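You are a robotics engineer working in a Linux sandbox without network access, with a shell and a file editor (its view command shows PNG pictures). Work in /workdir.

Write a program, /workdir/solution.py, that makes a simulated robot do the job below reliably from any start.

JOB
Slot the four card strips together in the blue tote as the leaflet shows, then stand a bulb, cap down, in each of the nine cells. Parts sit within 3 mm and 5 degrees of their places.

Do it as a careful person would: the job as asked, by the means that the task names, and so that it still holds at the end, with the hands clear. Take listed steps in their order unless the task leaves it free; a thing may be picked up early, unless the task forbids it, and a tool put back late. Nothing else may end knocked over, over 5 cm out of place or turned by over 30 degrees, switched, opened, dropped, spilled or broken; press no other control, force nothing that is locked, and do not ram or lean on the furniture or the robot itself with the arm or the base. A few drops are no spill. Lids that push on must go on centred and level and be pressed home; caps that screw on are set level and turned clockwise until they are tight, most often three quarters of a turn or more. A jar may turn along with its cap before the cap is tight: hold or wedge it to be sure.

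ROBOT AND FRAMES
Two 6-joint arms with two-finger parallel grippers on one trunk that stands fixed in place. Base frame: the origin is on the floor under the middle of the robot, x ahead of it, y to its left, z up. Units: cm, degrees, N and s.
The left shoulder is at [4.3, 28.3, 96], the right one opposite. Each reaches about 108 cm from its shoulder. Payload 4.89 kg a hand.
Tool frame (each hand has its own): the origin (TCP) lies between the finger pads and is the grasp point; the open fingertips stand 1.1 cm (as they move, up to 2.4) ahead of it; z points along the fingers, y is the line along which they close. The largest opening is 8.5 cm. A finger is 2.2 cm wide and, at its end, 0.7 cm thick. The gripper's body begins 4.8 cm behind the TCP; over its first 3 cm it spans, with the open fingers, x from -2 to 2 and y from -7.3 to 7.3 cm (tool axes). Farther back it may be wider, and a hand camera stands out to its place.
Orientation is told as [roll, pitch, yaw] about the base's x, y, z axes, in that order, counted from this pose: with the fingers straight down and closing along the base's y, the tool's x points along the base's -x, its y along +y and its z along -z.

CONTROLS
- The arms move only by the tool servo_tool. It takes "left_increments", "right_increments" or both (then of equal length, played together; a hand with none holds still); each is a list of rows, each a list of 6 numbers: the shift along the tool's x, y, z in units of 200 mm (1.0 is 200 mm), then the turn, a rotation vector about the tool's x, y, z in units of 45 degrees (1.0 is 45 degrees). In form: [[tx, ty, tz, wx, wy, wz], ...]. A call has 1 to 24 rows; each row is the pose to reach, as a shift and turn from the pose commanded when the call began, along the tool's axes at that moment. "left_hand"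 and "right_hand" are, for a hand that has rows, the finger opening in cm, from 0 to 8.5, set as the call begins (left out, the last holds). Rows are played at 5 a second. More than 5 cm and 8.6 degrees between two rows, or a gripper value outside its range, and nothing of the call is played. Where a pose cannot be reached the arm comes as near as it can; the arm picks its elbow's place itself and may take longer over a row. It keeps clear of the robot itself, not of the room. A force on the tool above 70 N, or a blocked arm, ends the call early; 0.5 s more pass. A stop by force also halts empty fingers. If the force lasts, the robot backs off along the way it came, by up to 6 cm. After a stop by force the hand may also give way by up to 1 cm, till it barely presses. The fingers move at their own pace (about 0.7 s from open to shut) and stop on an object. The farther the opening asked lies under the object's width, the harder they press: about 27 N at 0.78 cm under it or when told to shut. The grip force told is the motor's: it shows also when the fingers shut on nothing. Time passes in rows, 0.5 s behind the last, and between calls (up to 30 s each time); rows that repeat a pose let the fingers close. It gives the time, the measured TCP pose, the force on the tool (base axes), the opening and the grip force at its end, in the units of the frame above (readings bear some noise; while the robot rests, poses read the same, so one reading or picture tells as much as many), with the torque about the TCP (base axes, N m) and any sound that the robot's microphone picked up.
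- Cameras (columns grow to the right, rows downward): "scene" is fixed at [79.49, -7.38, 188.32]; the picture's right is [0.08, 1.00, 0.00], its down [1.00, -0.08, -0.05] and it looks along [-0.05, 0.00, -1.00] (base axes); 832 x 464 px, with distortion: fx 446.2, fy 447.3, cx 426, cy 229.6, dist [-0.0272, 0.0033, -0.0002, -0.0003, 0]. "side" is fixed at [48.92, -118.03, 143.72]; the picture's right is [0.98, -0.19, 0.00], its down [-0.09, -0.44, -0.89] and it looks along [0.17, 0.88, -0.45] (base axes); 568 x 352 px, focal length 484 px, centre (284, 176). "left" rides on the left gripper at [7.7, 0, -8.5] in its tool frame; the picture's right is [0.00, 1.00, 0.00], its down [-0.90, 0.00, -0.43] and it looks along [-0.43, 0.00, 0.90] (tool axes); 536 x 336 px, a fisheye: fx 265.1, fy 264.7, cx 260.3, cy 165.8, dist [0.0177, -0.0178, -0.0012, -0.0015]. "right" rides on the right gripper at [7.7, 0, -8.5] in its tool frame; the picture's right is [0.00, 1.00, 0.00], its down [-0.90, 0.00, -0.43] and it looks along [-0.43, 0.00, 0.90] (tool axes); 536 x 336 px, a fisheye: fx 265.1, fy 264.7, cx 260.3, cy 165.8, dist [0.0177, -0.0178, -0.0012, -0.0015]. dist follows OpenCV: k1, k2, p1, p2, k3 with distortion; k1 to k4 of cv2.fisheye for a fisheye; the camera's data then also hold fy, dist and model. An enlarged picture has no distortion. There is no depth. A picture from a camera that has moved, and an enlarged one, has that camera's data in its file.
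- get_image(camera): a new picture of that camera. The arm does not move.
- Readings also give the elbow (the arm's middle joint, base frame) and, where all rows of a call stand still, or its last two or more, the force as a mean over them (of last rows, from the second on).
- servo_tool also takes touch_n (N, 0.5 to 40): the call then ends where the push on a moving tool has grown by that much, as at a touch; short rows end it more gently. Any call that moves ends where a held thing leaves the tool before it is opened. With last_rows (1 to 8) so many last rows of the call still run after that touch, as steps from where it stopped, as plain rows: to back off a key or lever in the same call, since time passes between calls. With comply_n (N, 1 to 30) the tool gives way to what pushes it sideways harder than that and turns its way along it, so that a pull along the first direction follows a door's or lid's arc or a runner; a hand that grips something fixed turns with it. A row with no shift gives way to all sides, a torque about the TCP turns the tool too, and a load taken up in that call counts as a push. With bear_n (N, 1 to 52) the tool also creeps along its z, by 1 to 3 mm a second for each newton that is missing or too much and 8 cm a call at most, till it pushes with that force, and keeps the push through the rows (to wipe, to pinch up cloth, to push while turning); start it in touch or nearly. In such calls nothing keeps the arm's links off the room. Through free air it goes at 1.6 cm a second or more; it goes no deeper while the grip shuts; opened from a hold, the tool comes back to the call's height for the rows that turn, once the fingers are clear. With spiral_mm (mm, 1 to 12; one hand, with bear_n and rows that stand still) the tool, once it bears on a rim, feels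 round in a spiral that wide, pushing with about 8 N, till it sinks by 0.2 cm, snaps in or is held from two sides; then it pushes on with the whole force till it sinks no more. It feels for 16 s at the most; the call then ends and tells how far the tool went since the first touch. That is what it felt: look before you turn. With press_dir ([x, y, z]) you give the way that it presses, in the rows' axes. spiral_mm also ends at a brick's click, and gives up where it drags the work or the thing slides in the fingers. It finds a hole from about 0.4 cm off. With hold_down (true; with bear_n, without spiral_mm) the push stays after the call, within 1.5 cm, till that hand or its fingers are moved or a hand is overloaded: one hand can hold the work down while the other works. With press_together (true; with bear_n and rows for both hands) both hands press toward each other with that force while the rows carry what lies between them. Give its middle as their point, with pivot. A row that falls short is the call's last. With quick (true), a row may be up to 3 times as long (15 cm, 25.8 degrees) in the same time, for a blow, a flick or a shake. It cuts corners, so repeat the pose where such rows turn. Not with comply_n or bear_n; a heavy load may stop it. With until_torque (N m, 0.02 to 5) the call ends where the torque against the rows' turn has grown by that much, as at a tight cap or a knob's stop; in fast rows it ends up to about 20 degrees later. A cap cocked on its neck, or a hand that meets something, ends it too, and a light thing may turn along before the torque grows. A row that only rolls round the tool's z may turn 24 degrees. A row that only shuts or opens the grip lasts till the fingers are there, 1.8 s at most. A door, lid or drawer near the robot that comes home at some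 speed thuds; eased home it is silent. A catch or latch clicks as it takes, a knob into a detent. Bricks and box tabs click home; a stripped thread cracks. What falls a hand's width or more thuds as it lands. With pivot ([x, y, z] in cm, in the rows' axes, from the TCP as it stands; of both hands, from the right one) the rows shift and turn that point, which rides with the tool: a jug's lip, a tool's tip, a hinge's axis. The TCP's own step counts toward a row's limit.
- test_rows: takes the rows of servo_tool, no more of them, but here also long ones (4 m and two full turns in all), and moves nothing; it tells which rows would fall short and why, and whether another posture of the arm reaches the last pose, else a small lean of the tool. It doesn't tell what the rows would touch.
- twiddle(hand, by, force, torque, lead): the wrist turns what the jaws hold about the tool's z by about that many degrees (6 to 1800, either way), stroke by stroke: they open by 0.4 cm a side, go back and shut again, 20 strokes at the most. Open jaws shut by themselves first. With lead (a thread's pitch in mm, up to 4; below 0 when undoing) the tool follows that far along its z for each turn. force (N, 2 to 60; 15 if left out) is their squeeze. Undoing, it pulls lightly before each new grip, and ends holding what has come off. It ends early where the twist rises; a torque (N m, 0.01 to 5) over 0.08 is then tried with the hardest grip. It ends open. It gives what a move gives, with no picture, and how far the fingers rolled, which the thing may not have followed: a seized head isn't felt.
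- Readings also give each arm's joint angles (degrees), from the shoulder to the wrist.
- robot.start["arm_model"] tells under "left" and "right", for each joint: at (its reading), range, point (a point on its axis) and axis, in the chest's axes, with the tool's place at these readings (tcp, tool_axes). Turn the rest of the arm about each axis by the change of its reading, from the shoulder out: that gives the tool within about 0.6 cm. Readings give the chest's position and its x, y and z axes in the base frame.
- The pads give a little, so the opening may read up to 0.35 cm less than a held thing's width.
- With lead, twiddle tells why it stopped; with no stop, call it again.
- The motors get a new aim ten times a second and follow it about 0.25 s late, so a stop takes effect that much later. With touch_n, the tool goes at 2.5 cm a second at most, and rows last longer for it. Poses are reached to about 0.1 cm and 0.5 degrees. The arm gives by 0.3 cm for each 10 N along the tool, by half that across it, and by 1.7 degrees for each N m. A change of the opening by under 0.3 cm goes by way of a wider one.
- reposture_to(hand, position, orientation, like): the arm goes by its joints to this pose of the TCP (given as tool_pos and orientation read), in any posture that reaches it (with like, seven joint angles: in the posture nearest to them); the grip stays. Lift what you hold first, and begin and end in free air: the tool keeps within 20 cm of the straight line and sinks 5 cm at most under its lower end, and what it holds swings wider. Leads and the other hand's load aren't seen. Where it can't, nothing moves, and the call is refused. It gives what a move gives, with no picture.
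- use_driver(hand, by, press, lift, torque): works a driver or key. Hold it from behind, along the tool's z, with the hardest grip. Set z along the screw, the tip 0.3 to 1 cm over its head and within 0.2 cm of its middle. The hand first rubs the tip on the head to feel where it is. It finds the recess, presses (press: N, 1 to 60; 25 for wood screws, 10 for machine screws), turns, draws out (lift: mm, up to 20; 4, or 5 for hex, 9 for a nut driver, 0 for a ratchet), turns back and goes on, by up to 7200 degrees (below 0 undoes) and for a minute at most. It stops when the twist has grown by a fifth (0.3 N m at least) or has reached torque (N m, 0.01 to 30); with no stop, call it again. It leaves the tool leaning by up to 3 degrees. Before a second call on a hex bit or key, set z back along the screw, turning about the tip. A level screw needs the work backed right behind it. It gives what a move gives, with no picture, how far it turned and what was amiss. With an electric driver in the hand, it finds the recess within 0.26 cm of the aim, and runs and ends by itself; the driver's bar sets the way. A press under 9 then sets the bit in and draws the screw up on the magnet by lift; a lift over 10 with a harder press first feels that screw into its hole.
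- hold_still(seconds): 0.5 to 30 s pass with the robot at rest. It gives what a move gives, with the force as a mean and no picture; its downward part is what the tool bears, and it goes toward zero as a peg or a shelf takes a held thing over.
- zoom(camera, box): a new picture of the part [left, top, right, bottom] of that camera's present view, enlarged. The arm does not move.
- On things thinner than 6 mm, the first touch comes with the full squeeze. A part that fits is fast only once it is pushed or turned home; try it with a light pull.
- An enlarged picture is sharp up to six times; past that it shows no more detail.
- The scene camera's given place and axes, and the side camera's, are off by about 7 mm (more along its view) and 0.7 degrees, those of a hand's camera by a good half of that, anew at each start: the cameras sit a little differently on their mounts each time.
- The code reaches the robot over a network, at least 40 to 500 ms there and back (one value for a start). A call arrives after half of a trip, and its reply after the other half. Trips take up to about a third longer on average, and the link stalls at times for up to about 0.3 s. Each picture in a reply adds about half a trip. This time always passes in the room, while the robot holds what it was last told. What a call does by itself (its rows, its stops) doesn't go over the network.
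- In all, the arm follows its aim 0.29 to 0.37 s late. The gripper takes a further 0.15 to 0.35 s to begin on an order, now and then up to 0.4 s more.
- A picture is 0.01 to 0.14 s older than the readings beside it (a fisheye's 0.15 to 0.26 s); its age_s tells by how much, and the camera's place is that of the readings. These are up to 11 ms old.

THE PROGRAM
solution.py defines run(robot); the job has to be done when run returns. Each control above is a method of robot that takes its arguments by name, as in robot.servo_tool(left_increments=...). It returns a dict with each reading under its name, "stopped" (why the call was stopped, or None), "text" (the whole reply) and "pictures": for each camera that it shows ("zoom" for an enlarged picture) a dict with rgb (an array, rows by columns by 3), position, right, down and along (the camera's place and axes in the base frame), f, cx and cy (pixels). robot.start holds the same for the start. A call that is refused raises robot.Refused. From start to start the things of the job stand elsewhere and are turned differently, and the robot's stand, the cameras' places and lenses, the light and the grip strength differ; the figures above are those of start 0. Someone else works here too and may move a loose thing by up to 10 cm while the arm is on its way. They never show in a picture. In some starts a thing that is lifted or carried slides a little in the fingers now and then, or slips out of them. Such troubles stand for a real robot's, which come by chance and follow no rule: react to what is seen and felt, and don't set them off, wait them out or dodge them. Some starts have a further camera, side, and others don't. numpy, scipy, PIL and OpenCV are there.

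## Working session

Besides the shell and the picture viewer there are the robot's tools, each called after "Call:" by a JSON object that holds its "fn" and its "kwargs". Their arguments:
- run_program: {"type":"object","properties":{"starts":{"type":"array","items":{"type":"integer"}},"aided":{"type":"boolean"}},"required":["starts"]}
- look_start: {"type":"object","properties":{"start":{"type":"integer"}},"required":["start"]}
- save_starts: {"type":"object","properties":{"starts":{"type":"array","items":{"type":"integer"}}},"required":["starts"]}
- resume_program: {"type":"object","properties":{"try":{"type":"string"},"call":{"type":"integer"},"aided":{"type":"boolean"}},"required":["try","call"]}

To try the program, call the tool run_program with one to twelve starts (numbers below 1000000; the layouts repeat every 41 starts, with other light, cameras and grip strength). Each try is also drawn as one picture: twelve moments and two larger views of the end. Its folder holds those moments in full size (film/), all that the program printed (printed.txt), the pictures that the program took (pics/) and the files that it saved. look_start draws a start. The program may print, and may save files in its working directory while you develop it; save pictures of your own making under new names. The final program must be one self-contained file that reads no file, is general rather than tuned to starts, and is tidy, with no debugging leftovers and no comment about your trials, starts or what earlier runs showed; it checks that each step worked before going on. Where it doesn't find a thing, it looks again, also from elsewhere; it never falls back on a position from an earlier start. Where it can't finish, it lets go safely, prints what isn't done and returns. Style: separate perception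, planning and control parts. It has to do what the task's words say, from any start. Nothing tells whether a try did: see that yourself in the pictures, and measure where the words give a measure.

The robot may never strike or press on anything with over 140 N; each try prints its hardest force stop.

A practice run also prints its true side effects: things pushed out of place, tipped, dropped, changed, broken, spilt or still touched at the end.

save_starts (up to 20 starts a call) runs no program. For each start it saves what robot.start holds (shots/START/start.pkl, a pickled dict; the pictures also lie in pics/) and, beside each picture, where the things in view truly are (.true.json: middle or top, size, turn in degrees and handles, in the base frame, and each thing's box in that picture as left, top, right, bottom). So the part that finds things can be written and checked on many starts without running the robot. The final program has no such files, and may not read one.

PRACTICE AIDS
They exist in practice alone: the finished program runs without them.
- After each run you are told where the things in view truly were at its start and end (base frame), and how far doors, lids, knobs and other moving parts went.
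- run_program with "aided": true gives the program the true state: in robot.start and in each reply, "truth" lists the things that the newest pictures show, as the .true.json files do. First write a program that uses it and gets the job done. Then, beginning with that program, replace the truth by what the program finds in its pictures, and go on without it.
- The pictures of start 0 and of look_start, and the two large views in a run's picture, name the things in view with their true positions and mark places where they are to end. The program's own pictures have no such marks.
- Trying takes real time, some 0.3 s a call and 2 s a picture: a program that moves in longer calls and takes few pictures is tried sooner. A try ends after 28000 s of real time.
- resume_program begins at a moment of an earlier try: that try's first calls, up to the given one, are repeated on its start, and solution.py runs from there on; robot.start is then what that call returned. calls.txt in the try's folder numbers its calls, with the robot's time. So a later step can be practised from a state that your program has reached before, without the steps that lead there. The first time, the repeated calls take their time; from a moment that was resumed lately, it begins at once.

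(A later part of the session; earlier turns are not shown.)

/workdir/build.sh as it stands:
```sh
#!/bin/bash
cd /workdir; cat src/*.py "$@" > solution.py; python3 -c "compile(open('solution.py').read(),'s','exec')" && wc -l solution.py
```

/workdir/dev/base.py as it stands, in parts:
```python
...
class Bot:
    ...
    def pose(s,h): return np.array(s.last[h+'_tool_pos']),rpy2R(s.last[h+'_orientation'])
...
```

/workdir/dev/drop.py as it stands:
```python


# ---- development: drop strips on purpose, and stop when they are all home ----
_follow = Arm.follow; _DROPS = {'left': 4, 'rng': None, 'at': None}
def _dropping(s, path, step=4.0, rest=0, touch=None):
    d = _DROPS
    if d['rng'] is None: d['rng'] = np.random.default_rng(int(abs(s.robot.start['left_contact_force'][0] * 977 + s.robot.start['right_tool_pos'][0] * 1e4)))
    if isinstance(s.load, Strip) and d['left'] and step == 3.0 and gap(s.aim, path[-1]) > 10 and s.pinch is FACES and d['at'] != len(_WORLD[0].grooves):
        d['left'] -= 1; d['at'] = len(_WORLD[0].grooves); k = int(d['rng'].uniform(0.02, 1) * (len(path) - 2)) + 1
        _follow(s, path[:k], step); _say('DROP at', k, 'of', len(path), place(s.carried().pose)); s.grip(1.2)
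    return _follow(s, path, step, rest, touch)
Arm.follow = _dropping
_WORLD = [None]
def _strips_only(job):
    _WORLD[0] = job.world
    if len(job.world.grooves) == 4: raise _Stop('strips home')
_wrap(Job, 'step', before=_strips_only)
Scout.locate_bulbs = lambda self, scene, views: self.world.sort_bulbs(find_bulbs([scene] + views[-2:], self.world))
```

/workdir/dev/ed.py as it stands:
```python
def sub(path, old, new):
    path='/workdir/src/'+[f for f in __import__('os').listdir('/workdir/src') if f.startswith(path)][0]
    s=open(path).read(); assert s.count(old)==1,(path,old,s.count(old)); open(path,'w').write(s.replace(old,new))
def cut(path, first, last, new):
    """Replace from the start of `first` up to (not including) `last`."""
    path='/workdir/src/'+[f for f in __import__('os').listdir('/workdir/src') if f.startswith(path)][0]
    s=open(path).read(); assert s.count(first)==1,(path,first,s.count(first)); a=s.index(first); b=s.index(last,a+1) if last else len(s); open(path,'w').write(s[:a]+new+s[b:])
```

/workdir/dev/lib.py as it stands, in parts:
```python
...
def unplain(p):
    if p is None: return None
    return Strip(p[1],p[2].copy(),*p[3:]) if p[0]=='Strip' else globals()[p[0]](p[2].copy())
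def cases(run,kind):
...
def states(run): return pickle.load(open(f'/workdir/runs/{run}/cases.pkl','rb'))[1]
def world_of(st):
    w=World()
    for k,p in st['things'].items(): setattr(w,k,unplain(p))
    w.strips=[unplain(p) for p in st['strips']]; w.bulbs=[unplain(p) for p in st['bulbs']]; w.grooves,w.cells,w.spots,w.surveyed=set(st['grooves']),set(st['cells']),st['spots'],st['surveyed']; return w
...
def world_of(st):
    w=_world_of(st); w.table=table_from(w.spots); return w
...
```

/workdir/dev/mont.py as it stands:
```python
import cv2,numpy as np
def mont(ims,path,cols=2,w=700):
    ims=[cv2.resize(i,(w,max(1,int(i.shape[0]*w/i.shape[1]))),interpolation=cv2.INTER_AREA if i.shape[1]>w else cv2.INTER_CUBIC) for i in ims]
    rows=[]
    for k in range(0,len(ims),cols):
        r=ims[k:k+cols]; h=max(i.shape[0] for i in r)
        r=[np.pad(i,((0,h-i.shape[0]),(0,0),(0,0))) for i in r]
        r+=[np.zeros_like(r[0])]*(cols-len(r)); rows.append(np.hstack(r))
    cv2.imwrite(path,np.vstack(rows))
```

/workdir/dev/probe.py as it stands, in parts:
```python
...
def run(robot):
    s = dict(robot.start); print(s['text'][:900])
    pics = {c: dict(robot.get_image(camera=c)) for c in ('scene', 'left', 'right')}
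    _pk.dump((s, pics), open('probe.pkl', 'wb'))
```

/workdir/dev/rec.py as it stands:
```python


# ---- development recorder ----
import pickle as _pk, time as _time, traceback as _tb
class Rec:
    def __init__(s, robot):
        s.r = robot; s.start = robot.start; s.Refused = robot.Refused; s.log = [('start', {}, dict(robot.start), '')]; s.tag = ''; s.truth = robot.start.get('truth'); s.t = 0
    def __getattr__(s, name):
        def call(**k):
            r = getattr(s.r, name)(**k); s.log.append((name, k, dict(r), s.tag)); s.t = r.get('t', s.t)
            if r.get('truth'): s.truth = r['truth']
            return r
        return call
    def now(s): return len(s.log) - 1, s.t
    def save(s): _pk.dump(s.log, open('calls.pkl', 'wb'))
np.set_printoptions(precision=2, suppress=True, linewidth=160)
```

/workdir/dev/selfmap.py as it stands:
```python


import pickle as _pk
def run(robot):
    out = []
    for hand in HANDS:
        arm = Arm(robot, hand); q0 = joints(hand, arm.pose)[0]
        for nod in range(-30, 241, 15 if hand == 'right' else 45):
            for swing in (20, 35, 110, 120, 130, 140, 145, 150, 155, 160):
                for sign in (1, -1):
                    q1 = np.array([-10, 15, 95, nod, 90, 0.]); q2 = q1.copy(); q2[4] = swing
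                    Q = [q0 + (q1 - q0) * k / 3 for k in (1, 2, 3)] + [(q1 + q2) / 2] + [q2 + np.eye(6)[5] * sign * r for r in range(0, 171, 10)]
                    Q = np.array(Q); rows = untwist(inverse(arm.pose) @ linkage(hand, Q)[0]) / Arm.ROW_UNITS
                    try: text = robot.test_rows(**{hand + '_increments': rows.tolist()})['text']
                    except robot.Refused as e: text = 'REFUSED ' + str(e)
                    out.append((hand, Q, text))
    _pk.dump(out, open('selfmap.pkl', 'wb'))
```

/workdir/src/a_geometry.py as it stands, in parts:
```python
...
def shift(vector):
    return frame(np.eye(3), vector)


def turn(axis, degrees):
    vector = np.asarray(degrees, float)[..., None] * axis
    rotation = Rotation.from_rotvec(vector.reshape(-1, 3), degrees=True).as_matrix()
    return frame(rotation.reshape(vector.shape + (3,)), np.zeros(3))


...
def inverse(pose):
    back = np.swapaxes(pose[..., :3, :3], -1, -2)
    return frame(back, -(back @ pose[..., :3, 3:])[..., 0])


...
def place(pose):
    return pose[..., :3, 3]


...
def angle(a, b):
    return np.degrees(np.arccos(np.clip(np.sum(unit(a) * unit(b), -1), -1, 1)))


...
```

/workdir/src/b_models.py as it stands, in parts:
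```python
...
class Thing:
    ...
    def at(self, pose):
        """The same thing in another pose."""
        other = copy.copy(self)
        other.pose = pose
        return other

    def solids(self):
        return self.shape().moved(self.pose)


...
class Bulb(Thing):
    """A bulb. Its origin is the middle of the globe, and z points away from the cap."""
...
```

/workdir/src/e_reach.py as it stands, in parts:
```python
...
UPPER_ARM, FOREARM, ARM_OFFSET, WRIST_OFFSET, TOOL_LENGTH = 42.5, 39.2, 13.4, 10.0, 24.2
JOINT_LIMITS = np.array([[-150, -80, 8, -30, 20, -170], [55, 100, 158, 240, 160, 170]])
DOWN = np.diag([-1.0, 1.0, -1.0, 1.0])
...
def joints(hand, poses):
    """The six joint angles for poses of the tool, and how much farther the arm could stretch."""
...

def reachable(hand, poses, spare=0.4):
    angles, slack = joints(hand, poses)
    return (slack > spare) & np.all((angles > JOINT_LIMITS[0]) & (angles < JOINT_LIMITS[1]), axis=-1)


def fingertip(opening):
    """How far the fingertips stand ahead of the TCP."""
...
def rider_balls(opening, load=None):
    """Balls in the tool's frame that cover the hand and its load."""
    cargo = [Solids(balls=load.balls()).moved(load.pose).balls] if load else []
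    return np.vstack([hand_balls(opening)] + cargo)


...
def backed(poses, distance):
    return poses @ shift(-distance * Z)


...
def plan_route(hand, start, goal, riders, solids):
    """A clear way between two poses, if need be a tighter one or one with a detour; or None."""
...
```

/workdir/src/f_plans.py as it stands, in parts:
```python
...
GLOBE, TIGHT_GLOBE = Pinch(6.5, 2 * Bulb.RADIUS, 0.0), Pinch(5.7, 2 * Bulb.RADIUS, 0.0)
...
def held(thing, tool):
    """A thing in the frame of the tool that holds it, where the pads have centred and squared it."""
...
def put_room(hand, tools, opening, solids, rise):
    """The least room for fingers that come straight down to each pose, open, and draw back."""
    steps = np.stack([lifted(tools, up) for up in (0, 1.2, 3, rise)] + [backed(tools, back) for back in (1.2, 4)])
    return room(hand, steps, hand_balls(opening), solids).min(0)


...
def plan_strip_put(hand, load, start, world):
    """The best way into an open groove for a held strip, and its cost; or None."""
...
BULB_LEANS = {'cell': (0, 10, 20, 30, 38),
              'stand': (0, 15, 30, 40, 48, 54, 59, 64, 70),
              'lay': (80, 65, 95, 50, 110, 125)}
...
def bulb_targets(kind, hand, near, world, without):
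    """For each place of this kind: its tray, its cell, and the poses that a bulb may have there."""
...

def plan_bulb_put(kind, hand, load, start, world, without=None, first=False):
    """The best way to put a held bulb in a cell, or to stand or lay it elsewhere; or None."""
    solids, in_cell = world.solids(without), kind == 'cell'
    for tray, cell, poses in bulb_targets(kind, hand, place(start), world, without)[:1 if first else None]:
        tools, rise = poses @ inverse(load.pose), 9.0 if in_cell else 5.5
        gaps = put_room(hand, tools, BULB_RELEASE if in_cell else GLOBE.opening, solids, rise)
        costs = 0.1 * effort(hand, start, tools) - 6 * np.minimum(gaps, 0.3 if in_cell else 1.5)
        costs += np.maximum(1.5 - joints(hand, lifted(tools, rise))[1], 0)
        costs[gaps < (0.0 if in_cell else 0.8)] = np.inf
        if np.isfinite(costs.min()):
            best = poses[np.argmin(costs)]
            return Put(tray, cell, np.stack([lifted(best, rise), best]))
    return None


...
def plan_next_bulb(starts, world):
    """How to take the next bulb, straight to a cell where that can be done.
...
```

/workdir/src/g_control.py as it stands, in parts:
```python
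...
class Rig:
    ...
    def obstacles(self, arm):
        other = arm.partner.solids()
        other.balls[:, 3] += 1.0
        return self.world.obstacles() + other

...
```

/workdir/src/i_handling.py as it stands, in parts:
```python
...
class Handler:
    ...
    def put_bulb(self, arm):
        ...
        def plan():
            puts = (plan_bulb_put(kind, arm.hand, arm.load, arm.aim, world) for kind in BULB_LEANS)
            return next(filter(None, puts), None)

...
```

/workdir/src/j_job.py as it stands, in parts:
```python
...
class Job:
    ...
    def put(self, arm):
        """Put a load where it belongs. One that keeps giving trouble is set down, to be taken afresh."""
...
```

```bash
cd /workdir; grep -E "TAKE|PUT|SETBACK|check |held" runs/028_start157/log.txt | cut -c1-200 | tail -14; cd dev; cat > t_cover.py <<'E'
from lib import *
S=states('028_start157'); st=[s for s in S if len(s['cells'])==8 and s['arms']['right'][2]][0]
w=world_of(st); aim=st['arms']['right'][0]
for tip in (0,12,25):
    out=[]
    for lean in range(-140,141,10):
        grasp=backed(turn(X,tip)@turn(Y,lean)@DOWN,1.25); load=held(Bulb(np.eye(4)),grasp)
        out.append(f"{lean}:"+(''.join(k[0] for k in BULB_LEANS if plan_bulb_put(k,'right',load,aim,w)) or '---'))
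    print(tip,' '.join(out))
E
python3 t_cover.py; cd ..; ./build.sh dev/selfmap.py
```

```text
258  544.8 TAKE right Bulb [ 84.99 -18.34  76.44] yaw -178.7 tilt 75.9 err [ 0.13 -0.05 -0.04] true yaw -175.0 tilt 79 [-0.18  1.    0.73] tool tilt 24 lean 54 open 6.5
271  574.1   held 0.89 [ 0.01 -0.14  0.01  1.82  2.09  0.  ] Bulb [ 73.88 -11.16  89.78] yaw 63.9 tilt 2.5 err [0.09 0.01 0.01] true yaw 165.0 tilt 3
271  574.1   check Tote (-1, -1) off [-0.16 -0.14  0.03  1.68  1.91  0.24] tray moved [ 0.03  0.05 -0.  ]
278  589.9 PUT bulb 8
284  603.6 TAKE right Bulb [100.86 -33.44  76.48] yaw 85.4 tilt 76.0 err [0.06 0.01 0.01] true yaw 84.0 tilt 78 [ 0.    1.67 -4.1 ] tool tilt 4 lean 80 open 3.5
298  634.1   held 0.73 [-0.1   0.05 -0.18 -0.09  5.51  0.  ] Bulb [ 74.24 -57.94  81.97] yaw -160.5 tilt 83.6 err [0.2  0.09 0.15] true yaw -72.0 tilt 81
298  634.1   check NoneType None off [-0.11  0.03 -0.23 -0.2   5.62  0.06] tray moved [0. 0. 0.]
302  638.2   held 0.75 [ 0.05 -0.    0.01  0.08  0.07  0.  ] Bulb [ 73.93 -58.03  81.87] yaw -161.5 tilt 77.8 err [0.15 0.09 0.15] true yaw -74.0 tilt 75
302  638.2   check NoneType None off [ 0.05  0.01  0.07  0.07 -0.21 -0.05] tray moved [0. 0. 0.]
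309  652.7 PUT bulb 8
316  666.7 TAKE right Bulb [ 73.97 -58.1   76.53] yaw -70.9 tilt 76.4 err [ 0.08 -0.07  0.07] true yaw -73.0 tilt 78 [0.   0.43 1.17] tool tilt 56 lean 20 open 6.5
331  701.7   held 0.85 [ 0.17 -0.01 -0.01 -0.29  2.32 -0.  ] Bulb [73.08 -3.73 89.79] yaw -45.6 tilt 2.3 err [ 0.03 -0.07  0.02] true yaw 33.0 tilt 2
331  701.7   check Tote (-1, 0) off [ 0.15  0.04  0.04  0.17  2.25 -0.23] tray moved [-0.02 -0.05 -0.  ]
338  717.7 PUT bulb 9
0 -140:--- -130:--- -120:l -110:l -100:l -90:l -80:l -70:l -60:sl -50:sl -40:csl -30:csl -20:csl -10:cs 0:cs 10:cs 20:cs 30:csl 40:csl 50:sl 60:sl 70:sl 80:sl 90:l 100:l 110:l 120:l 130:--- 140:---
12 -140:--- -130:--- -120:l -110:l -100:l -90:l -80:l -70:l -60:sl -50:csl -40:csl -30:csl -20:cs -10:cs 0:cs 10:cs 20:cs 30:csl 40:csl 50:csl 60:sl 70:sl 80:sl 90:l 100:l 110:l 120:l 130:l 140:---
25 -140:--- -130:--- -120:l -110:l -100:l -90:l -80:l -70:sl -60:sl -50:csl -40:csl -30:csl -20:cs -10:cs 0:cs 10:cs 20:cs 30:csl 40:csl 50:csl 60:sl 70:sl 80:sl 90:l 100:l 110:l 120:l 130:l 140:l
2530 solution.py
```

Call:
{"fn": "run_program", "kwargs": {"starts": [0], "aided": true}}

```text
start 0: the program ran to its end; ended at 80 s after 520 calls; force stops 0; side effects: none; picture: runs/031_start0/film.png
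truly, at the start (base frame, cm): divider tote middle [78.7, 1.2, 76.8], turned 180.0 degrees; white partition strip middle [71.4, 39.6, 78.1], turned 28.0 degrees; brown partition strip middle [73.8, 35.2, 78.1], turned 28.0 degrees; white partition strip middle [76.2, 30.8, 78.1], turned 28.0 degrees; brown partition strip middle [78.5, 26.4, 78.1], turned 28.0 degrees; pearl bulb middle [91.9, -15.3, 78.4], turned -171.0 degrees; pearl bulb middle [93.8, -24.3, 78.4], turned -66.0 degrees; pearl bulb middle [77.4, -33.5, 79.0], turned 4.0 degrees; pearl bulb middle [61.0, -0.6, 78.4], turned 65.0 degrees; pearl bulb middle [61.5, -30.8, 78.4], turned -115.0 degrees; pearl bulb middle [94.8, -35.6, 78.4], turned 14.0 degrees; pearl bulb middle [69.5, -17.5, 79.0], turned 132.0 degrees; pearl bulb middle [60.6, -15.8, 78.4], turned 110.0 degrees; pearl bulb middle [80.7, -42.5, 78.4], turned -2.0 degrees; strip holder middle [75.0, 33.0, 75.3], turned -62.0 degrees; bulb carrier middle [77.5, -25.5, 75.4], turned -90.0 degrees
truly, at the end (base frame, cm): divider tote middle [78.7, 1.2, 76.8], turned 180.0 degrees; white partition strip middle [71.4, 39.6, 78.1], turned 28.0 degrees; brown partition strip middle [73.8, 35.2, 78.1], turned 28.0 degrees; white partition strip middle [76.2, 30.8, 78.1], turned 28.0 degrees; brown partition strip middle [78.5, 26.4, 78.1], turned 28.0 degrees; pearl bulb middle [91.9, -15.3, 78.4], turned -171.0 degrees; pearl bulb middle [93.8, -24.3, 78.4], turned -66.0 degrees; pearl bulb middle [77.4, -33.5, 79.0], turned 4.0 degrees; pearl bulb middle [61.0, -0.6, 78.4], turned 65.0 degrees; pearl bulb middle [61.5, -30.8, 78.4], turned -115.0 degrees; pearl bulb middle [94.8, -35.6, 78.4], turned 14.0 degrees; pearl bulb middle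 [69.5, -17.5, 79.0], turned 132.0 degrees; pearl bulb middle [60.6, -15.8, 78.4], turned 110.0 degrees; pearl bulb middle [80.7, -42.5, 78.4], turned -2.0 degrees; strip holder middle [75.0, 33.0, 75.3], turned -62.0 degrees; bulb carrier middle [77.5, -25.5, 75.4], turned -90.0 degrees
```

```bash
cd /workdir/dev; cat > t_cover2.py <<'E'
from lib import *
S=states('028_start157'); st=[s for s in S if len(s['cells'])==8 and s['arms']['right'][2]][0]
w=world_of(st); aim=st['arms']['right'][0]; load0=unplain(st['arms']['right'][2]); print(load0.pose)
for dz in (0.3,0,-0.2,-0.4,-0.6):
    out=[]
    for sw in (-20,-10,-5,0,5,10,20):
        load=load0.at(shift(dz*Z)@load0.pose@shift(-4.4*Z)@turn(Y,sw)@shift(4.4*Z))
        g=max(put_room('right',p@inverse(load.pose),GLOBE.opening,w.solids(),5.5).max() for _,_,p in bulb_targets('lay','right',place(aim),w,None))
        out.append(f"{sw}:"+(''.join(k[0] for k in BULB_LEANS if plan_bulb_put(k,'right',load,aim,w)) or '---')+'(%.2f)'%g)
    print(dz,' '.join(out))
E
python3 t_cover2.py; python3 - <<'E'
import pickle,collections,re
D=pickle.load(open('/workdir/runs/031_start0/selfmap.pkl','rb'))
c=collections.Counter(re.sub(r'[-\d.]+','N',t)[:260] for h,Q,t in D)
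for k,v in c.most_common(6): print(v,k)
print([t for h,Q,t in D if 'body' in t][5])
E
```

```text
[[-0.18 -0.01 -0.98 -4.35]
 [ 0.    1.   -0.01 -0.03]
 [ 0.98 -0.   -0.18  0.87]
 [ 0.    0.    0.    1.  ]]
0.3 -20:l(1.45) -10:l(1.60) -5:l(1.67) 0:l(1.69) 5:l(1.62) 10:l(1.54) 20:l(1.38)
0 -20:l(1.17) -10:l(1.30) -5:l(1.37) 0:l(1.39) 5:l(1.32) 10:l(1.25) 20:l(1.10)
-0.2 -20:l(0.98) -10:l(1.11) -5:l(1.17) 0:l(1.19) 5:l(1.12) 10:l(1.05) 20:l(0.92)
-0.4 -20:---(0.79) -10:l(0.91) -5:l(0.97) 0:l(0.99) 5:l(0.92) 10:l(0.86) 20:---(0.73)
-0.6 -20:---(0.60) -10:---(0.71) -5:---(0.77) 0:---(0.79) 5:---(0.72) 10:---(0.66) 20:---(0.54)
197 every row is in reach
27 right hand would fall short: row N, N, N, N, N, N, N, N, N, N, N, N, N, N (row N: the arm would meet the robot's body; short by N cm and N degrees; another posture of the arm reaches the last pose)
22 right hand would fall short: row N, N, N, N, N, N, N, N, N, N, N, N, N, N, N, N, N, N, N (row N: the arm would meet the robot's body; short by N cm and N degrees; another posture of the arm reaches the last pose)
18 right hand would fall short: row N (row N: joint N at its end (N is at the shoulder); short by N cm and N degrees; another posture of the arm reaches the last pose)
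17 right hand would fall short: row N, N (row N: joint N at its end (N is at the shoulder); short by N cm and N degrees; another posture of the arm reaches the last pose)
16 left hand would fall short: row N, N, N, N, N, N, N, N, N, N, N, N, N, N, N, N, N, N, N (row N: the arm would meet the robot's body; short by N cm and N degrees; another posture of the arm reaches the last pose)
left hand would fall short: row 4, 5, 6, 7, 8, 9, 10, 11, 12, 13, 14, 15, 16, 17, 18, 19, 20, 21, 22 (row 4: the arm would meet the robot's body; short by 7.1 cm and 21.0 degrees; another posture of the arm reaches the last pose)
```

```bash
cd /workdir/dev; cat > t_self.py <<'E'
import pickle,collections,re,numpy as np
D=pickle.load(open('/workdir/runs/031_start0/selfmap.pkl','rb'))
M={}
for h,Q,t in D:
    m=re.search(r'short: row ([\d, ]+)',t); bad=set(map(int,m.group(1).replace(',',' ').split())) if m else set()
    why='b' if 'body' in t else 'j' if 'joint' in t else 'R' if 'REFUSED' in t else 'o'
    for i,q in enumerate(Q):
        if i>=4: M[h,int(q[3]),int(q[4]),int(q[5])]='R' if why=='R' else why if i+1 in bad else '.'
if __name__=='__main__':
  for sw in ((20,35,110),(120,130,140),(145,150,160)):
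    print('swing',sw)
    for nod in range(-30,241,15): print('%4d'%nod,' | '.join(''.join(M['right',nod,s,r] for r in range(-160,171,20)) for s in sw))
E
python3 t_self.py
```

```text
swing (20, 35, 110)
 -30 ...........jjjjjj | ...........jjjjjj | bbbbbbbbbbbbbbbbb
 -15 ............jjjjj | ................. | bbbbbbbbbbbbbbbbb
   0 .............ooo. | .............jjjj | bbb........bbbbbb
  15 .............oooo | ..............jjj | .................
  30 ..............jjj | ...............jj | .................
  45 ...............jj | ...............jj | .................
  60 ...............jj | ................j | .................
  75 ................j | ................j | .................
  90 ................j | ................j | .................
 105 ................. | ................. | .................
 120 ................. | ................. | .................
 135 ................. | ................. | .................
 150 ................. | ................. | .................
 165 j................ | j................ | ................j
 180 jj............... | j................ | ................j
 195 jj............... | jj............... | ................j
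 210 jjj.............. | jj............... | ................j
 225 jjjj............. | jjj.............. | ...............jj
 240 jjjjj............ | jjjj............. | ...............jj
swing (120, 130, 140)
 -30 bbbbbbbbbbbbbbbbb | bbbbbbbbbbbbbbbbb | bbbbbbbbbbbbbbbbb
 -15 bbbbbbbbbbbbbbbbb | bbbbbbbbbbbbbbbbb | bbbbbbbbbbbbbbbbb
   0 bbbbb......bbbbbb | bbbbbb....bbbbbbb | bbbbbb....bbbbbbb
  15 j................ | b................ | bbbb.......bbbbbb
  30 ................. | j................ | b................
  45 ................. | ................. | j................
  60 ................. | ................. | .................
  75 ................. | ................. | .................
  90 ................. | ................. | .................
 105 ................. | ................. | .................
 120 ................. | ................. | .................
 135 ................. | ................. | ................j
 150 ................j | ................j | ................j
 165 ................j | ................j | ................b
 180 ................b | ................b | ...............bb
 195 ................j | ...............jj | ...............jj
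 210 ...............jj | ...............jj | ..............jjj
 225 ...............jj | ..............jjj | .............jjjj
 240 ..............jjj | .............jjjj | .............jjjj
swing (145, 150, 160)
 -30 bbbbbbbbbbbbbbbbb | bbbbbbbbbbbbbbbbb | bbbbbbbbbbbbbbbbb
 -15 bbbbbbbbbbbbbbbbb | bbbbbbbbbbbbbbbbb | bbbbbbbbbbbbbbbbb
   0 bbbbbb....bbbbbbb | bbbbbb....bbbbbbb | bbbbbbb...bbbbbbb
  15 bbbbb......bbbbbb | bbbbb.....bbbbbbb | bbbbbb....bbbbbbb
  30 b................ | bbbb.......bbbbbb | bbbbb.....bbbbbbb
  45 b................ | b................ | bbbbb.....bbbbbbb
  60 ................. | j................ | bbbb......bbbbbbb
  75 ................. | bbb.......bbbbbbb | bbbbb.....bbbbbbb
  90 ................. | bbb.......bbbbbbb | bbbbb.....bbbbbbb
 105 ................. | bbbb......bbbbbbb | bbbbb.....bbbbbbb
 120 ................. | bbbb......bbbbbbb | bbbbb.....bbbbbbb
 135 ................j | bbbb......bbbbbbb | bbbbb.....bbbbbbb
 150 ................b | bbbb......bbbbbbb | bbbbb.....bbbbbbb
 165 ...............bb | bbbb......bbbbbbb | bbbbb.....bbbbbbb
 180 ...............bb | bbbb.......bbbbbb | bbbbb.....bbbbbbb
 195 ..............jjj | bbb........bbbbbb | bbbbb.....bbbbbbb
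 210 ..............jjj | ..............jjj | bbbbb.....bbbbbbb
 225 .............jjjj | .............jjjj | bbbb....bbbbbbbbb
 240 ............jjjjj | bbb......bbbbbbbb | bbbb...bbbbbbbbbb
```

```bash
cd /workdir/dev; ls ../runs/024_start118 ../runs/025_start130; python3 - <<'E'
from ed import *
sub('e','''def reachable(hand, poses, spare=0.4):
    angles, slack = joints(hand, poses)
    return (slack > spare) & np.all((angles > JOINT_LIMITS[0]) & (angles < JOINT_LIMITS[1]), axis=-1)
''','''def reachable(hand, poses, spare=0.4):
    """Whether the arm gets to each pose without folding the hand's camera onto its own forearm."""
    angles, slack = joints(hand, poses)
    unfolded = angles[..., 4] < 100 + 1.5 * angles[..., 3]
    return (slack > spare) & unfolded & np.all((angles > JOINT_LIMITS[0]) & (angles < JOINT_LIMITS[1]), axis=-1)
''')
sub('e','[55, 100, 158, 240, 160, 170]','[55, 100, 158, 240, 146, 170]')
sub('f','def plan_bulb_put(kind, hand, load, start, world, without=None, first=False):','def plan_bulb_put(kind, hand, load, start, world, without=None, first=False, least_room=0.8):')
sub('f','costs[gaps < (0.0 if in_cell else 0.8)] = np.inf','costs[gaps < (0.0 if in_cell else least_room)] = np.inf')
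sub('i','''            puts = (plan_bulb_put(kind, arm.hand, arm.load, arm.aim, world) for kind in BULB_LEANS)
''','''            puts = (plan_bulb_put(kind, arm.hand, arm.load, arm.aim, world, least_room=least_room)
                    for least_room in (0.8, 0.0) for kind in BULB_LEANS)
''')
E
cat > t_lim.py <<'E'
from lib import *
import lib
from multiprocessing import Pool
new=lib.reachable
def old(hand,poses,spare=0.4):
    a,s=joints(hand,poses); L=JOINT_LIMITS.copy(); L[1,4]=160
    return (s>spare)&np.all((a>L[0])&(a<L[1]),axis=-1)
def go(run):
    out=[]
    for st in states(run):
        if len(st['grooves'])<4 or any(a[2] for a in st['arms'].values()) or not st['bulbs'] or not st['surveyed']: continue
        w=world_of(st)
        if max(b.lean() for b in w.bulbs)<10: continue
        R=[]
        for f in (old,new):
            lib.reachable=f; t=plan_next_bulb({h:a[0] for h,a in st['arms'].items()},w)
            R.append(t and (t.hand[0],int(place(t.thing.pose)[0]),round(t.thing.lean()),round(angle(-t.grasp[:3,2],Z))))
        out.append((run[4:],st['i'],*R))
    return out
if __name__=='__main__':
    runs=[os.path.basename(r) for p in ('024','025','028') for r in sorted(glob.glob(f'/workdir/runs/{p}*')) if os.path.exists(r+'/cases.pkl')]
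    with Pool(2) as p: R=sum(p.map(go,runs,1),[])
    print(len(runs),len(R),'none',sum(r[2] is None for r in R),sum(r[3] is None for r in R))
    for r in R:
        if r[2]!=r[3]: print(r)
E
OMP_NUM_THREADS=1 timeout 560 python3 t_lim.py
```

```text
../runs/024_start118:
calls.txt
cases.pkl
film.png
log.txt
printed.txt
solution.py

../runs/025_start130:
calls.txt
cases.pkl
film.png
log.txt
printed.txt
solution.py
26 179 none 0 0
```

```bash
cd /workdir/dev; cat > t_lim2.py <<'E'
from t_lim import *
def go(run):
    out=[]
    for st in states(run):
        w=world_of(st)
        for h,(aim,op,load) in st['arms'].items():
            if load is None: continue
            load=unplain(load); R=[]
            for f in (old,new):
                lib.reachable=f
                if isinstance(load,Bulb): put=next(filter(None,(plan_bulb_put(k,h,load,aim,w) for k in BULB_LEANS)),None)
                else: put=plan_strip_put(h,load,aim,w); put=put and put[0]
                route=put and plan_route(h,aim,put.poses[0]@inverse(load.pose),rider_balls(op+1,load),w.obstacles())
                R.append(None if put is None else (type(put.tray).__name__,put.key,None if route is None else int(joints(h,route)[0][:,4].max())))
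            out.append((run[4:],st['i'],*R))
    return out
if __name__=='__main__':
    runs=[os.path.basename(r) for p in ('024','025','028') for r in sorted(glob.glob(f'/workdir/runs/{p}*')) if os.path.exists(r+'/cases.pkl')]
    with Pool(2) as p: R=sum(p.map(go,runs,1),[])
    print(len(R),'none',sum(r[2] is None for r in R),sum(r[3] is None for r in R), np.percentile([r[2][2] for r in R if r[2] and r[2][2]],[50,90,99,100]))
    for r in R:
        if r[2]!=r[3]: print(r)
E
OMP_NUM_THREADS=1 timeout 560 python3 t_lim2.py
```

```text
351 none 0 0 [ 90.  99. 120. 136.]
```

```bash
cd /workdir; ./build.sh dev/rec.py dev/trace.py dev/drop.py
```

```text
2646 solution.py
```

Call:
{"fn": "run_program", "kwargs": {"starts": [142,143,144,148], "aided": true}}

```text
start 142: the program ran to its end; ended at 699 s after 299 calls; force stops 0; side effects: none; picture: runs/032_start142/film.png
truly, at the start (base frame, cm): divider tote middle [71.5, 13.5, 76.8], turned -81.0 degrees; white partition strip middle [62.4, 48.3, 78.1], turned 3.0 degrees; brown partition strip middle [62.7, 43.3, 78.1], turned 3.0 degrees; white partition strip middle [62.9, 38.3, 78.1], turned 3.0 degrees; brown partition strip middle [63.2, 33.3, 78.1], turned 3.0 degrees; pearl bulb middle [69.0, -33.9, 78.4], turned 93.0 degrees; pearl bulb middle [89.5, -24.5, 78.4], turned 0.0 degrees; pearl bulb middle [51.8, -26.0, 78.4], turned 50.0 degrees; pearl bulb middle [84.0, -15.8, 78.4], turned 121.0 degrees; pearl bulb middle [50.8, -7.9, 78.4], turned 90.0 degrees; pearl bulb middle [84.4, -6.2, 78.4], turned 42.0 degrees; pearl bulb middle [51.0, -1.0, 78.4], turned -172.0 degrees; pearl bulb middle [70.2, -18.8, 79.0], turned -149.0 degrees; pearl bulb middle [53.7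, -35.5, 78.4], turned -83.0 degrees; bulb carrier middle [67.5, -15.5, 75.4], turned -90.0 degrees; strip holder middle [62.8, 40.8, 75.3], turned -87.0 degrees
truly, at the end (base frame, cm): divider tote middle [71.8, 13.7, 76.8], turned -79.0 degrees; white partition strip middle [75.4, 14.4, 77.7], turned -79.0 degrees; brown partition strip middle [72.5, 9.8, 77.7], turned 10.0 degrees; white partition strip middle [68.2, 13.1, 77.7], turned -79.0 degrees; brown partition strip middle [71.0, 17.7, 77.7], turned 11.0 degrees; pearl bulb middle [69.0, -33.9, 78.4], turned 93.0 degrees; pearl bulb middle [89.5, -24.5, 78.4], turned 0.0 degrees; pearl bulb middle [51.8, -26.0, 78.4], turned 50.0 degrees; pearl bulb middle [84.0, -15.8, 78.4], turned 121.0 degrees; pearl bulb middle [50.8, -7.9, 78.4], turned 90.0 degrees; pearl bulb middle [84.4, -6.2, 78.4], turned 42.0 degrees; pearl bulb middle [51.0, -1.0, 78.4], turned -172.0 degrees; pearl bulb middle [70.2, -18.8, 79.0], turned -149.0 degrees; pearl bulb middle [53.7, -35.5, 78.4], turned -83.0 degrees; bulb carrier middle [67.5, -15.5, 75.4], turned -90.0 degrees; strip holder middle [62.8, 41.0, 75.3], turned -87.0 degrees
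Setback: the left hand lost what it held.
Setback: the left hand lost what it held.
Setback: the left hand lost what it held.
Setback: the strip does not go into its grooves.
Setback: the left hand lost what it held.
STOP strips home
calls 299 t 698

start 143: the program ran to its end; ended at 622 s after 257 calls; force stops 0; side effects: none; picture: runs/032_start143/film.png
truly, at the start (base frame, cm): divider tote middle [80.7, -0.1, 76.8], turned 87.0 degrees; white partition strip middle [83.2, 31.7, 78.1], turned -2.0 degrees; brown partition strip middle [83.0, 26.7, 78.1], turned -2.0 degrees; white partition strip middle [82.9, 21.7, 78.1], turned -2.0 degrees; brown partition strip middle [82.7, 16.7, 78.1], turned -2.0 degrees; pearl bulb middle [70.0, -48.8, 78.4], turned -41.0 degrees; pearl bulb middle [101.0, -30.5, 78.4], turned -167.0 degrees; pearl bulb middle [65.3, -30.0, 78.4], turned 0.0 degrees; pearl bulb middle [78.2, -48.6, 78.4], turned 77.0 degrees; pearl bulb middle [90.6, -51.1, 78.4], turned 153.0 degrees; pearl bulb middle [92.6, -17.8, 78.4], turned 178.0 degrees; pearl bulb middle [72.5, -16.4, 77.0], turned -77.0 degrees; pearl bulb middle [83.0, -27.3, 79.0], turned -155.0 degrees; pearl bulb middle [86.3, -38.3, 79.0], turned 33.0 degrees; strip holder middle [82.9, 24.2, 75.3], turned -92.0 degrees
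truly, at the end (base frame, cm): divider tote middle [80.8, -0.2, 76.8], turned 87.0 degrees; white partition strip middle [84.5, -0.5, 77.7], turned -93.0 degrees; brown partition strip middle [80.6, -4.2, 77.7], turned -3.0 degrees; white partition strip middle [77.1, 0.0, 77.7], turned -93.0 degrees; brown partition strip middle [81.0, 3.7, 77.7], turned -3.0 degrees; pearl bulb middle [70.0, -48.8, 78.4], turned -41.0 degrees; pearl bulb middle [101.0, -30.5, 78.4], turned -167.0 degrees; pearl bulb middle [65.3, -30.0, 78.4], turned 0.0 degrees; pearl bulb middle [78.2, -48.6, 78.4], turned 77.0 degrees; pearl bulb middle [90.6, -51.1, 78.4], turned 153.0 degrees; pearl bulb middle [92.6, -17.8, 78.4], turned 178.0 degrees; pearl bulb middle [72.5, -16.4, 76.9], turned -75.0 degrees; pearl bulb middle [83.0, -27.3, 79.0], turned -155.0 degrees; pearl bulb middle [86.3, -38.3, 79.0], turned 33.0 degrees; strip holder middle [82.9, 23.9, 75.3], turned -92.0 degrees; leaflet middle [108.9, 4.4, 87.3], turned -84.0 degrees
Setback: the left hand lost what it held.
Setback: the left hand lost what it held.
Setback: the fingers did not get hold.
Setback: the left hand lost what it held.
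Setback: the left hand lost what it held.
STOP strips home
calls 257 t 622

start 144: the program ran to its end; ended at 748 s after 316 calls; force stops 0; side effects: none; picture: runs/032_start144/film.png
truly, at the start (base frame, cm): divider tote middle [87.1, -1.2, 76.8], turned -11.0 degrees; white partition strip middle [87.8, 36.7, 78.1], turned -14.0 degrees; brown partition strip middle [86.6, 31.9, 78.1], turned -14.0 degrees; white partition strip middle [85.4, 27.0, 78.1], turned -14.0 degrees; brown partition strip middle [84.2, 22.2, 78.1], turned -14.0 degrees; pearl bulb middle [95.5, -22.5, 79.0], turned -90.0 degrees; pearl bulb middle [106.7, -22.8, 78.4], turned -90.0 degrees; pearl bulb middle [82.6, -47.8, 78.4], turned 32.0 degrees; pearl bulb middle [87.5, -22.5, 79.0], turned 21.0 degrees; pearl bulb middle [87.5, -30.5, 79.0], turned 58.0 degrees; pearl bulb middle [109.0, -32.5, 78.4], turned -39.0 degrees; pearl bulb middle [71.1, -33.1, 78.4], turned -37.0 degrees; pearl bulb middle [71.5, -20.7, 78.4], turned 124.0 degrees; pearl bulb middle [73.7, -49.0, 78.4], turned -172.0 degrees; bulb carrier middle [87.5, -30.5, 75.4], turned -90.0 degrees; strip holder middle [86.0, 29.5, 75.3], turned -104.0 degrees
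truly, at the end (base frame, cm): divider tote middle [87.0, -1.2, 76.8], turned -11.0 degrees; white partition strip middle [87.7, 2.4, 77.7], turned -11.0 degrees; brown partition strip middle [83.1, -0.5, 77.7], turned -101.0 degrees; white partition strip middle [86.3, -4.8, 77.7], turned -11.0 degrees; brown partition strip middle [84.4, 16.8, 75.5], turned -18.0 degrees; pearl bulb middle [95.5, -22.5, 79.0], turned -90.0 degrees; pearl bulb middle [106.7, -22.8, 78.4], turned -90.0 degrees; pearl bulb middle [82.6, -47.8, 78.4], turned 32.0 degrees; pearl bulb middle [87.5, -22.5, 79.0], turned 21.0 degrees; pearl bulb middle [87.5, -30.5, 79.0], turned 58.0 degrees; pearl bulb middle [109.0, -32.5, 78.4], turned -39.0 degrees; pearl bulb middle [71.1, -33.1, 78.4], turned -37.0 degrees; pearl bulb middle [71.5, -20.7, 78.4], turned 124.0 degrees; pearl bulb middle [73.7, -49.0, 78.4], turned -172.0 degrees; strip holder middle [85.9, 29.2, 75.3], turned -104.0 degrees; leaflet middle [115.1, 7.3, 87.3], turned -94.0 degrees
Setback: the left hand lost what it held.
Setback: the left hand lost what it held.
Setback: the left hand lost what it held.
Setback: the thing to be taken is no longer in its place.
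Setback: the right hand lost what it held.
Setback: the fingers did not get hold.
Setback: the fingers did not get hold.
Setback: the fingers did not get hold.
STOP same setback three times
calls 316 t 748

start 148: the program ran to its end; ended at 1113 s after 376 calls; force stops 0; side effects: none; picture: runs/032_start148/film.png
truly, at the start (base frame, cm): divider tote middle [68.9, 1.2, 76.8], turned 95.0 degrees; white partition strip middle [70.1, 35.3, 78.1], turned -20.0 degrees; brown partition strip middle [68.4, 30.6, 78.1], turned -20.0 degrees; white partition strip middle [66.7, 25.9, 78.1], turned -20.0 degrees; brown partition strip middle [65.0, 21.2, 78.1], turned -20.0 degrees; pearl bulb middle [85.8, -21.2, 78.4], turned -94.0 degrees; pearl bulb middle [85.1, -40.1, 78.4], turned 52.0 degrees; pearl bulb middle [71.6, -31.6, 79.0], turned -5.0 degrees; pearl bulb middle [51.1, -8.2, 78.4], turned -117.0 degrees; pearl bulb middle [72.7, -46.4, 78.4], turned 112.0 degrees; pearl bulb middle [81.4, -17.5, 76.2], turned -53.0 degrees; pearl bulb middle [50.8, -24.2, 78.4], turned 14.0 degrees; pearl bulb middle [50.9, -42.8, 78.4], turned 32.0 degrees; pearl bulb middle [64.8, -46.0, 78.4], turned -9.0 degrees; strip holder middle [67.5, 28.3, 75.3], turned -110.0 degrees; bulb carrier middle [67.5, -30.5, 75.4], turned -90.0 degrees
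truly, at the end (base frame, cm): divider tote middle [68.9, 1.2, 76.8], turned 95.0 degrees; white partition strip middle [72.5, 1.6, 77.7], turned 95.0 degrees; brown partition strip middle [68.2, 29.9, 78.1], turned -20.0 degrees; white partition strip middle [74.6, 20.5, 75.8], turned -26.0 degrees; brown partition strip middle [64.7, 20.7, 78.1], turned -22.0 degrees; pearl bulb middle [85.8, -21.2, 78.4], turned -94.0 degrees; pearl bulb middle [85.1, -40.1, 78.4], turned 52.0 degrees; pearl bulb middle [71.6, -31.6, 79.0], turned -5.0 degrees; pearl bulb middle [51.1, -8.2, 78.4], turned -117.0 degrees; pearl bulb middle [72.7, -46.4, 78.4], turned 112.0 degrees; pearl bulb middle [81.4, -17.5, 76.2], turned -53.0 degrees; pearl bulb middle [50.8, -24.2, 78.4], turned 14.0 degrees; pearl bulb middle [50.9, -42.8, 78.4], turned 32.0 degrees; pearl bulb middle [64.8, -46.0, 78.4], turned -9.0 degrees; leaflet middle [99.6, 10.6, 87.3], turned -104.0 degrees; strip holder middle [67.4, 27.7, 75.3], turned -110.0 degrees
Setback: the left hand lost what it held.
Setback: a strip is missing.
Setback: the fingers met something on their way.
Setback: a strip is missing.
Setback: a strip is missing.
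Setback: the left hand lost what it held.
Setback: the fingers did not get hold.
Setback: the fingers did not get hold.
Setback: the fingers did not get hold.
STOP same setback three times
calls 376 t 1113
```

```bash
cd /workdir; for r in 144 148; do echo == $r; grep -E "TAKE|PUT|SETBACK|stray|DROP|NUDGE|follow|there " runs/032_start$r/log.txt | cut -c1-210 | tail -$([ $r = 144 ] && echo 16 || echo 52); done; grep -B4 "not get hold" runs/032_start143/log.txt | cut -c1-210
```

```text
== 144
279  652.6   stray brown [85.95 29.34 74.  ] [273, 275, 277, 279, 264] brown [84.43 16.95 75.61] yaw 160.7 tilt 62.5 err [-0.07 -0.15  0.01] true yaw -19.0 tilt 63 0.91
279  652.6    slow find_stray_strip 5.3
279  652.6 TAKE left brown [84.43 16.95 75.61] yaw 160.7 tilt 62.5 err [-0.07 -0.15  0.01] true yaw -19.0 tilt 63 [9.5  0.6  3.59] tool tilt 37 lean 25 open 3.0
282  668.1    fit still_there Strip 0.72 [-0.03  0.06 -0.01  0.11 -0.02 -0.17]
282  668.1   there True brown [84.45 16.91 75.66] yaw 160.6 tilt 62.6 err [-0.05 -0.19  0.06] true yaw -19.0 tilt 63
284  672.1    follow left free left [ 0.11  0.1  -0.05] F [ 0.   0.1 -0.3]
286  675.4 SETBACK in seize the fingers did not get hold
307  721.2    fit still_there Holder 0.73 [-0.   -0.01 -0.   -0.    0.   -0.02]
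307  721.2   there True Holder [85.94 29.33 74.  ] yaw -14.0 tilt 0.0 err [ 0.04  0.13 -0.  ] true yaw -104.0 tilt 0
307  721.2   stray brown [85.94 29.33 74.  ] [300, 302, 305, 307, 291] brown [84.39 16.73 75.54] yaw 161.4 tilt 63.5 err [-0.01 -0.17 -0.06] true yaw -19.0 tilt 65 0.90
307  721.2    slow find_stray_strip 6.4
307  721.2 TAKE left brown [84.39 16.73 75.54] yaw 161.4 tilt 63.5 err [-0.01 -0.17 -0.06] true yaw -19.0 tilt 65 [9.5  0.6  3.59] tool tilt 39 lean 25 open 3.0
310  737.2    fit still_there Strip 0.69 [-0.03  0.07 -0.01  0.19 -0.02 -0.22]
310  737.2   there True brown [84.41 16.69 75.6 ] yaw 161.2 tilt 63.7 err [ 0.01 -0.21  0.  ] true yaw -19.0 tilt 65
312  741.2    follow left free left [-0.01 -0.06  0.14] F [-0.3 -1.1  0.7]
314  744.3 SETBACK in seize the fingers did not get hold
== 148
227  695.2 PUT strip [('white', -1)]
227  695.2 TAKE left white [66.39 25.34 78.11] yaw -20.0 tilt 3.1 err [-0.11 -0.06  0.01] true yaw -20.0 tilt 3 [0.   0.   2.38] tool tilt 3 lean 0 open 3.0
230  701.2    fit still_there Strip 1.00 [-0.    0.03 -0.   -0.01  0.    0.11]
230  701.2   there True white [66.4  25.36 78.11] yaw -19.9 tilt 3.1 err [-0.1  -0.04  0.01] true yaw -20.0 tilt 3
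232  705.9    follow left free left [ 0.13 -0.02  0.08] F [-0.3 -0.1  0. ]
236  714.6 DROP at 20 of 71 [66.38 21.57 89.13]
237  716.3 SETBACK in put_strip the left hand lost what it held
252  746.3    fit still_there Holder 0.73 [ 0.01 -0.01 -0.   -0.    0.   -0.01]
252  746.3   there True Holder [67.28 27.79 74.  ] yaw -19.9 tilt 0.0 err [-0.12 -0.01 -0.  ] true yaw -110.0 tilt 0
252  746.3   stray white [67.28 27.79 74.  ] [246, 248, 250, 252, 239] white [65.83 21.61 79.43] yaw 161.1 tilt 35.5 err [-0.07 -0.09  0.03] true yaw -19.0 tilt 36 0.85
252  746.3    slow find_stray_strip 6.9
252  746.3 TAKE left white [65.83 21.61 79.43] yaw 161.1 tilt 35.5 err [-0.07 -0.09  0.03] true yaw -19.0 tilt 36 [1.5  0.   4.63] tool tilt 35 lean 0 open 3.0
255  762.9    fit still_there Strip 1.00 [-0.    0.    0.   -0.   -0.    0.04]
255  762.9   there True white [65.83 21.6  79.44] yaw 161.2 tilt 35.5 err [-0.07 -0.1   0.04] true yaw -19.0 tilt 36
257  767.9    follow left free left [-0.04 -0.03 -0.06] F [-0.3  0.4  0.8]
259  772.2 SETBACK in seize the fingers did not get hold
276  804.8    fit still_there Holder 0.70 [-0.   -0.01 -0.   -0.   -0.    0.01]
276  804.8   there True Holder [67.28 27.78 74.  ] yaw -19.9 tilt 0.0 err [-0.12 -0.02 -0.  ] true yaw -110.0 tilt 0
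276  804.8   stray white [67.28 27.78 74.  ] [270, 272, 274, 276, 263] white [65.73 21.63 79.46] yaw 159.9 tilt 34.4 err [-0.07 -0.07  0.06] true yaw -20.0 tilt 35 0.90
276  804.8    slow find_stray_strip 5.3
276  804.8 TAKE left white [65.73 21.63 79.46] yaw 159.9 tilt 34.4 err [-0.07 -0.07  0.06] true yaw -20.0 tilt 35 [0.   0.   4.63] tool tilt 34 lean 0 open 3.0
280  824.4    fit still_there Strip 0.98 [-0.    0.04  0.   -0.01  0.    0.  ]
280  824.4   there True white [65.72 21.6  79.44] yaw 159.9 tilt 34.4 err [-0.08 -0.1   0.04] true yaw -20.0 tilt 35
282  829.4    follow left free left [ 0.06 -0.24  0.04] F [ 0.1 -0.1 -0.7]
284  832.6 SETBACK in seize the fingers did not get hold
301  866.9    fit still_there Holder 0.67 [ 0.   -0.01 -0.   -0.    0.   -0.01]
301  866.9   there True Holder [67.28 27.77 74.  ] yaw -19.9 tilt 0.0 err [-0.12 -0.03 -0.  ] true yaw -110.0 tilt 0
301  866.9   stray white [67.28 27.77 74.  ] [295, 297, 299, 301, 288] white [65.86 21.9  79.34] yaw 159.9 tilt 38.3 err [-0.14 -0.1   0.04] true yaw -20.0 tilt 38 0.90
301  866.9    slow find_stray_strip 7.7
301  866.9 NUDGE left [53.09 27.78 80.87] [ 3.57 -1.31  0.  ] False tilt 30
305  895.5    follow left free left [0.09 0.   0.06] F [-1.   0.1  0.6]
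322  937.8    fit still_there Holder 0.65 [ 0.   -0.01 -0.    0.    0.   -0.  ]
322  937.8   there True Holder [67.28 27.76 74.  ] yaw -19.9 tilt 0.0 err [-0.12 -0.04 -0.  ] true yaw -110.0 tilt 0
322  937.8   stray white [67.28 27.76 74.  ] [316, 318, 320, 322, 309] white [69.21 21.69 78.25] yaw 160.7 tilt 53.4 err [-0.09 -0.11  0.05] true yaw -19.0 tilt 54 0.84
322  937.8    slow find_stray_strip 7.5
322  937.8 NUDGE left [56.57 26.1  82.32] [ 3.59 -1.25  0.  ] False tilt 0
327  971.4    follow left free left [-0.02  0.03 -0.08] F [-0.2 -0.3 -0.3]
345 1015.8    fit still_there Holder 0.69 [ 0.01 -0.01 -0.   -0.   -0.   -0.02]
345 1015.8   there True Holder [67.28 27.75 74.  ] yaw -19.9 tilt 0.0 err [-0.12 -0.05 -0.  ] true yaw -110.0 tilt 0
345 1015.8   stray white [67.28 27.75 74.  ] [339, 341, 343, 345, 331] white [71.49 20.88 77.92] yaw 160.7 tilt 53.5 err [-0.11 -0.12  0.02] true yaw -19.0 tilt 54 0.89
345 1015.8    slow find_stray_strip 6.6
345 1015.8 NUDGE left [58.8  25.32 81.64] [ 3.59 -1.25  0.  ] False tilt 0
349 1038.9    follow left free left [-0.03 -0.08  0.03] F [ 0.6  0.9 -0.2]
366 1081.5    fit still_there Holder 0.72 [ 0.   -0.01 -0.   -0.   -0.    0.01]
366 1081.5   there True Holder [67.28 27.74 74.  ] yaw -19.9 tilt 0.0 err [-0.12 -0.06 -0.  ] true yaw -110.0 tilt 0
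366 1081.5   stray white [67.28 27.74 74.  ] [360, 362, 364, 366, 353] white [74.51 19.84 77.62] yaw 160.5 tilt 52.1 err [-0.09 -0.06  0.02] true yaw -19.0 tilt 54 0.87
366 1081.5    slow find_stray_strip 7.3
366 1081.5 TAKE left white [74.51 19.84 77.62] yaw 160.5 tilt 52.1 err [-0.09 -0.06  0.02] true yaw -19.0 tilt 54 [-6.5  -0.88  0.  ] tool tilt 39 lean 90 open 7.4
369 1098.9    fit still_there Strip 1.00 [ 0.02 -0.02 -0.05 -0.11 -0.07 -0.16]
369 1098.9   there True white [74.51 19.89 77.61] yaw 160.4 tilt 52.3 err [-0.09 -0.01  0.01] true yaw -19.0 tilt 54
371 1103.7    follow left touched left [-0.2  -0.43 -0.45] F [ 0.  -0.1  1.5]
374 1108.2 SETBACK in seize the fingers did not get hold
104  248.7 TAKE left white [82.04 17.74 79.44] yaw -1.8 tilt 33.3 err [ 0.04 -0.16  0.04] true yaw -2.0 tilt 34 [0.   0.   4.63] tool tilt 33 lean 0 open 3.0
107  264.2    fit still_there Strip 0.96 [ 0.    0.03  0.   -0.01  0.   -0.01]
107  264.2   there True white [82.04 17.77 79.46] yaw -1.8 tilt 33.3 err [ 0.04 -0.13  0.06] true yaw -2.0 tilt 34
109  268.7    follow left free left [-0.02 -0.12  0.01] F [ 0.2  0.1 -0.2]
111  271.7 SETBACK in seize the fingers did not get hold
```

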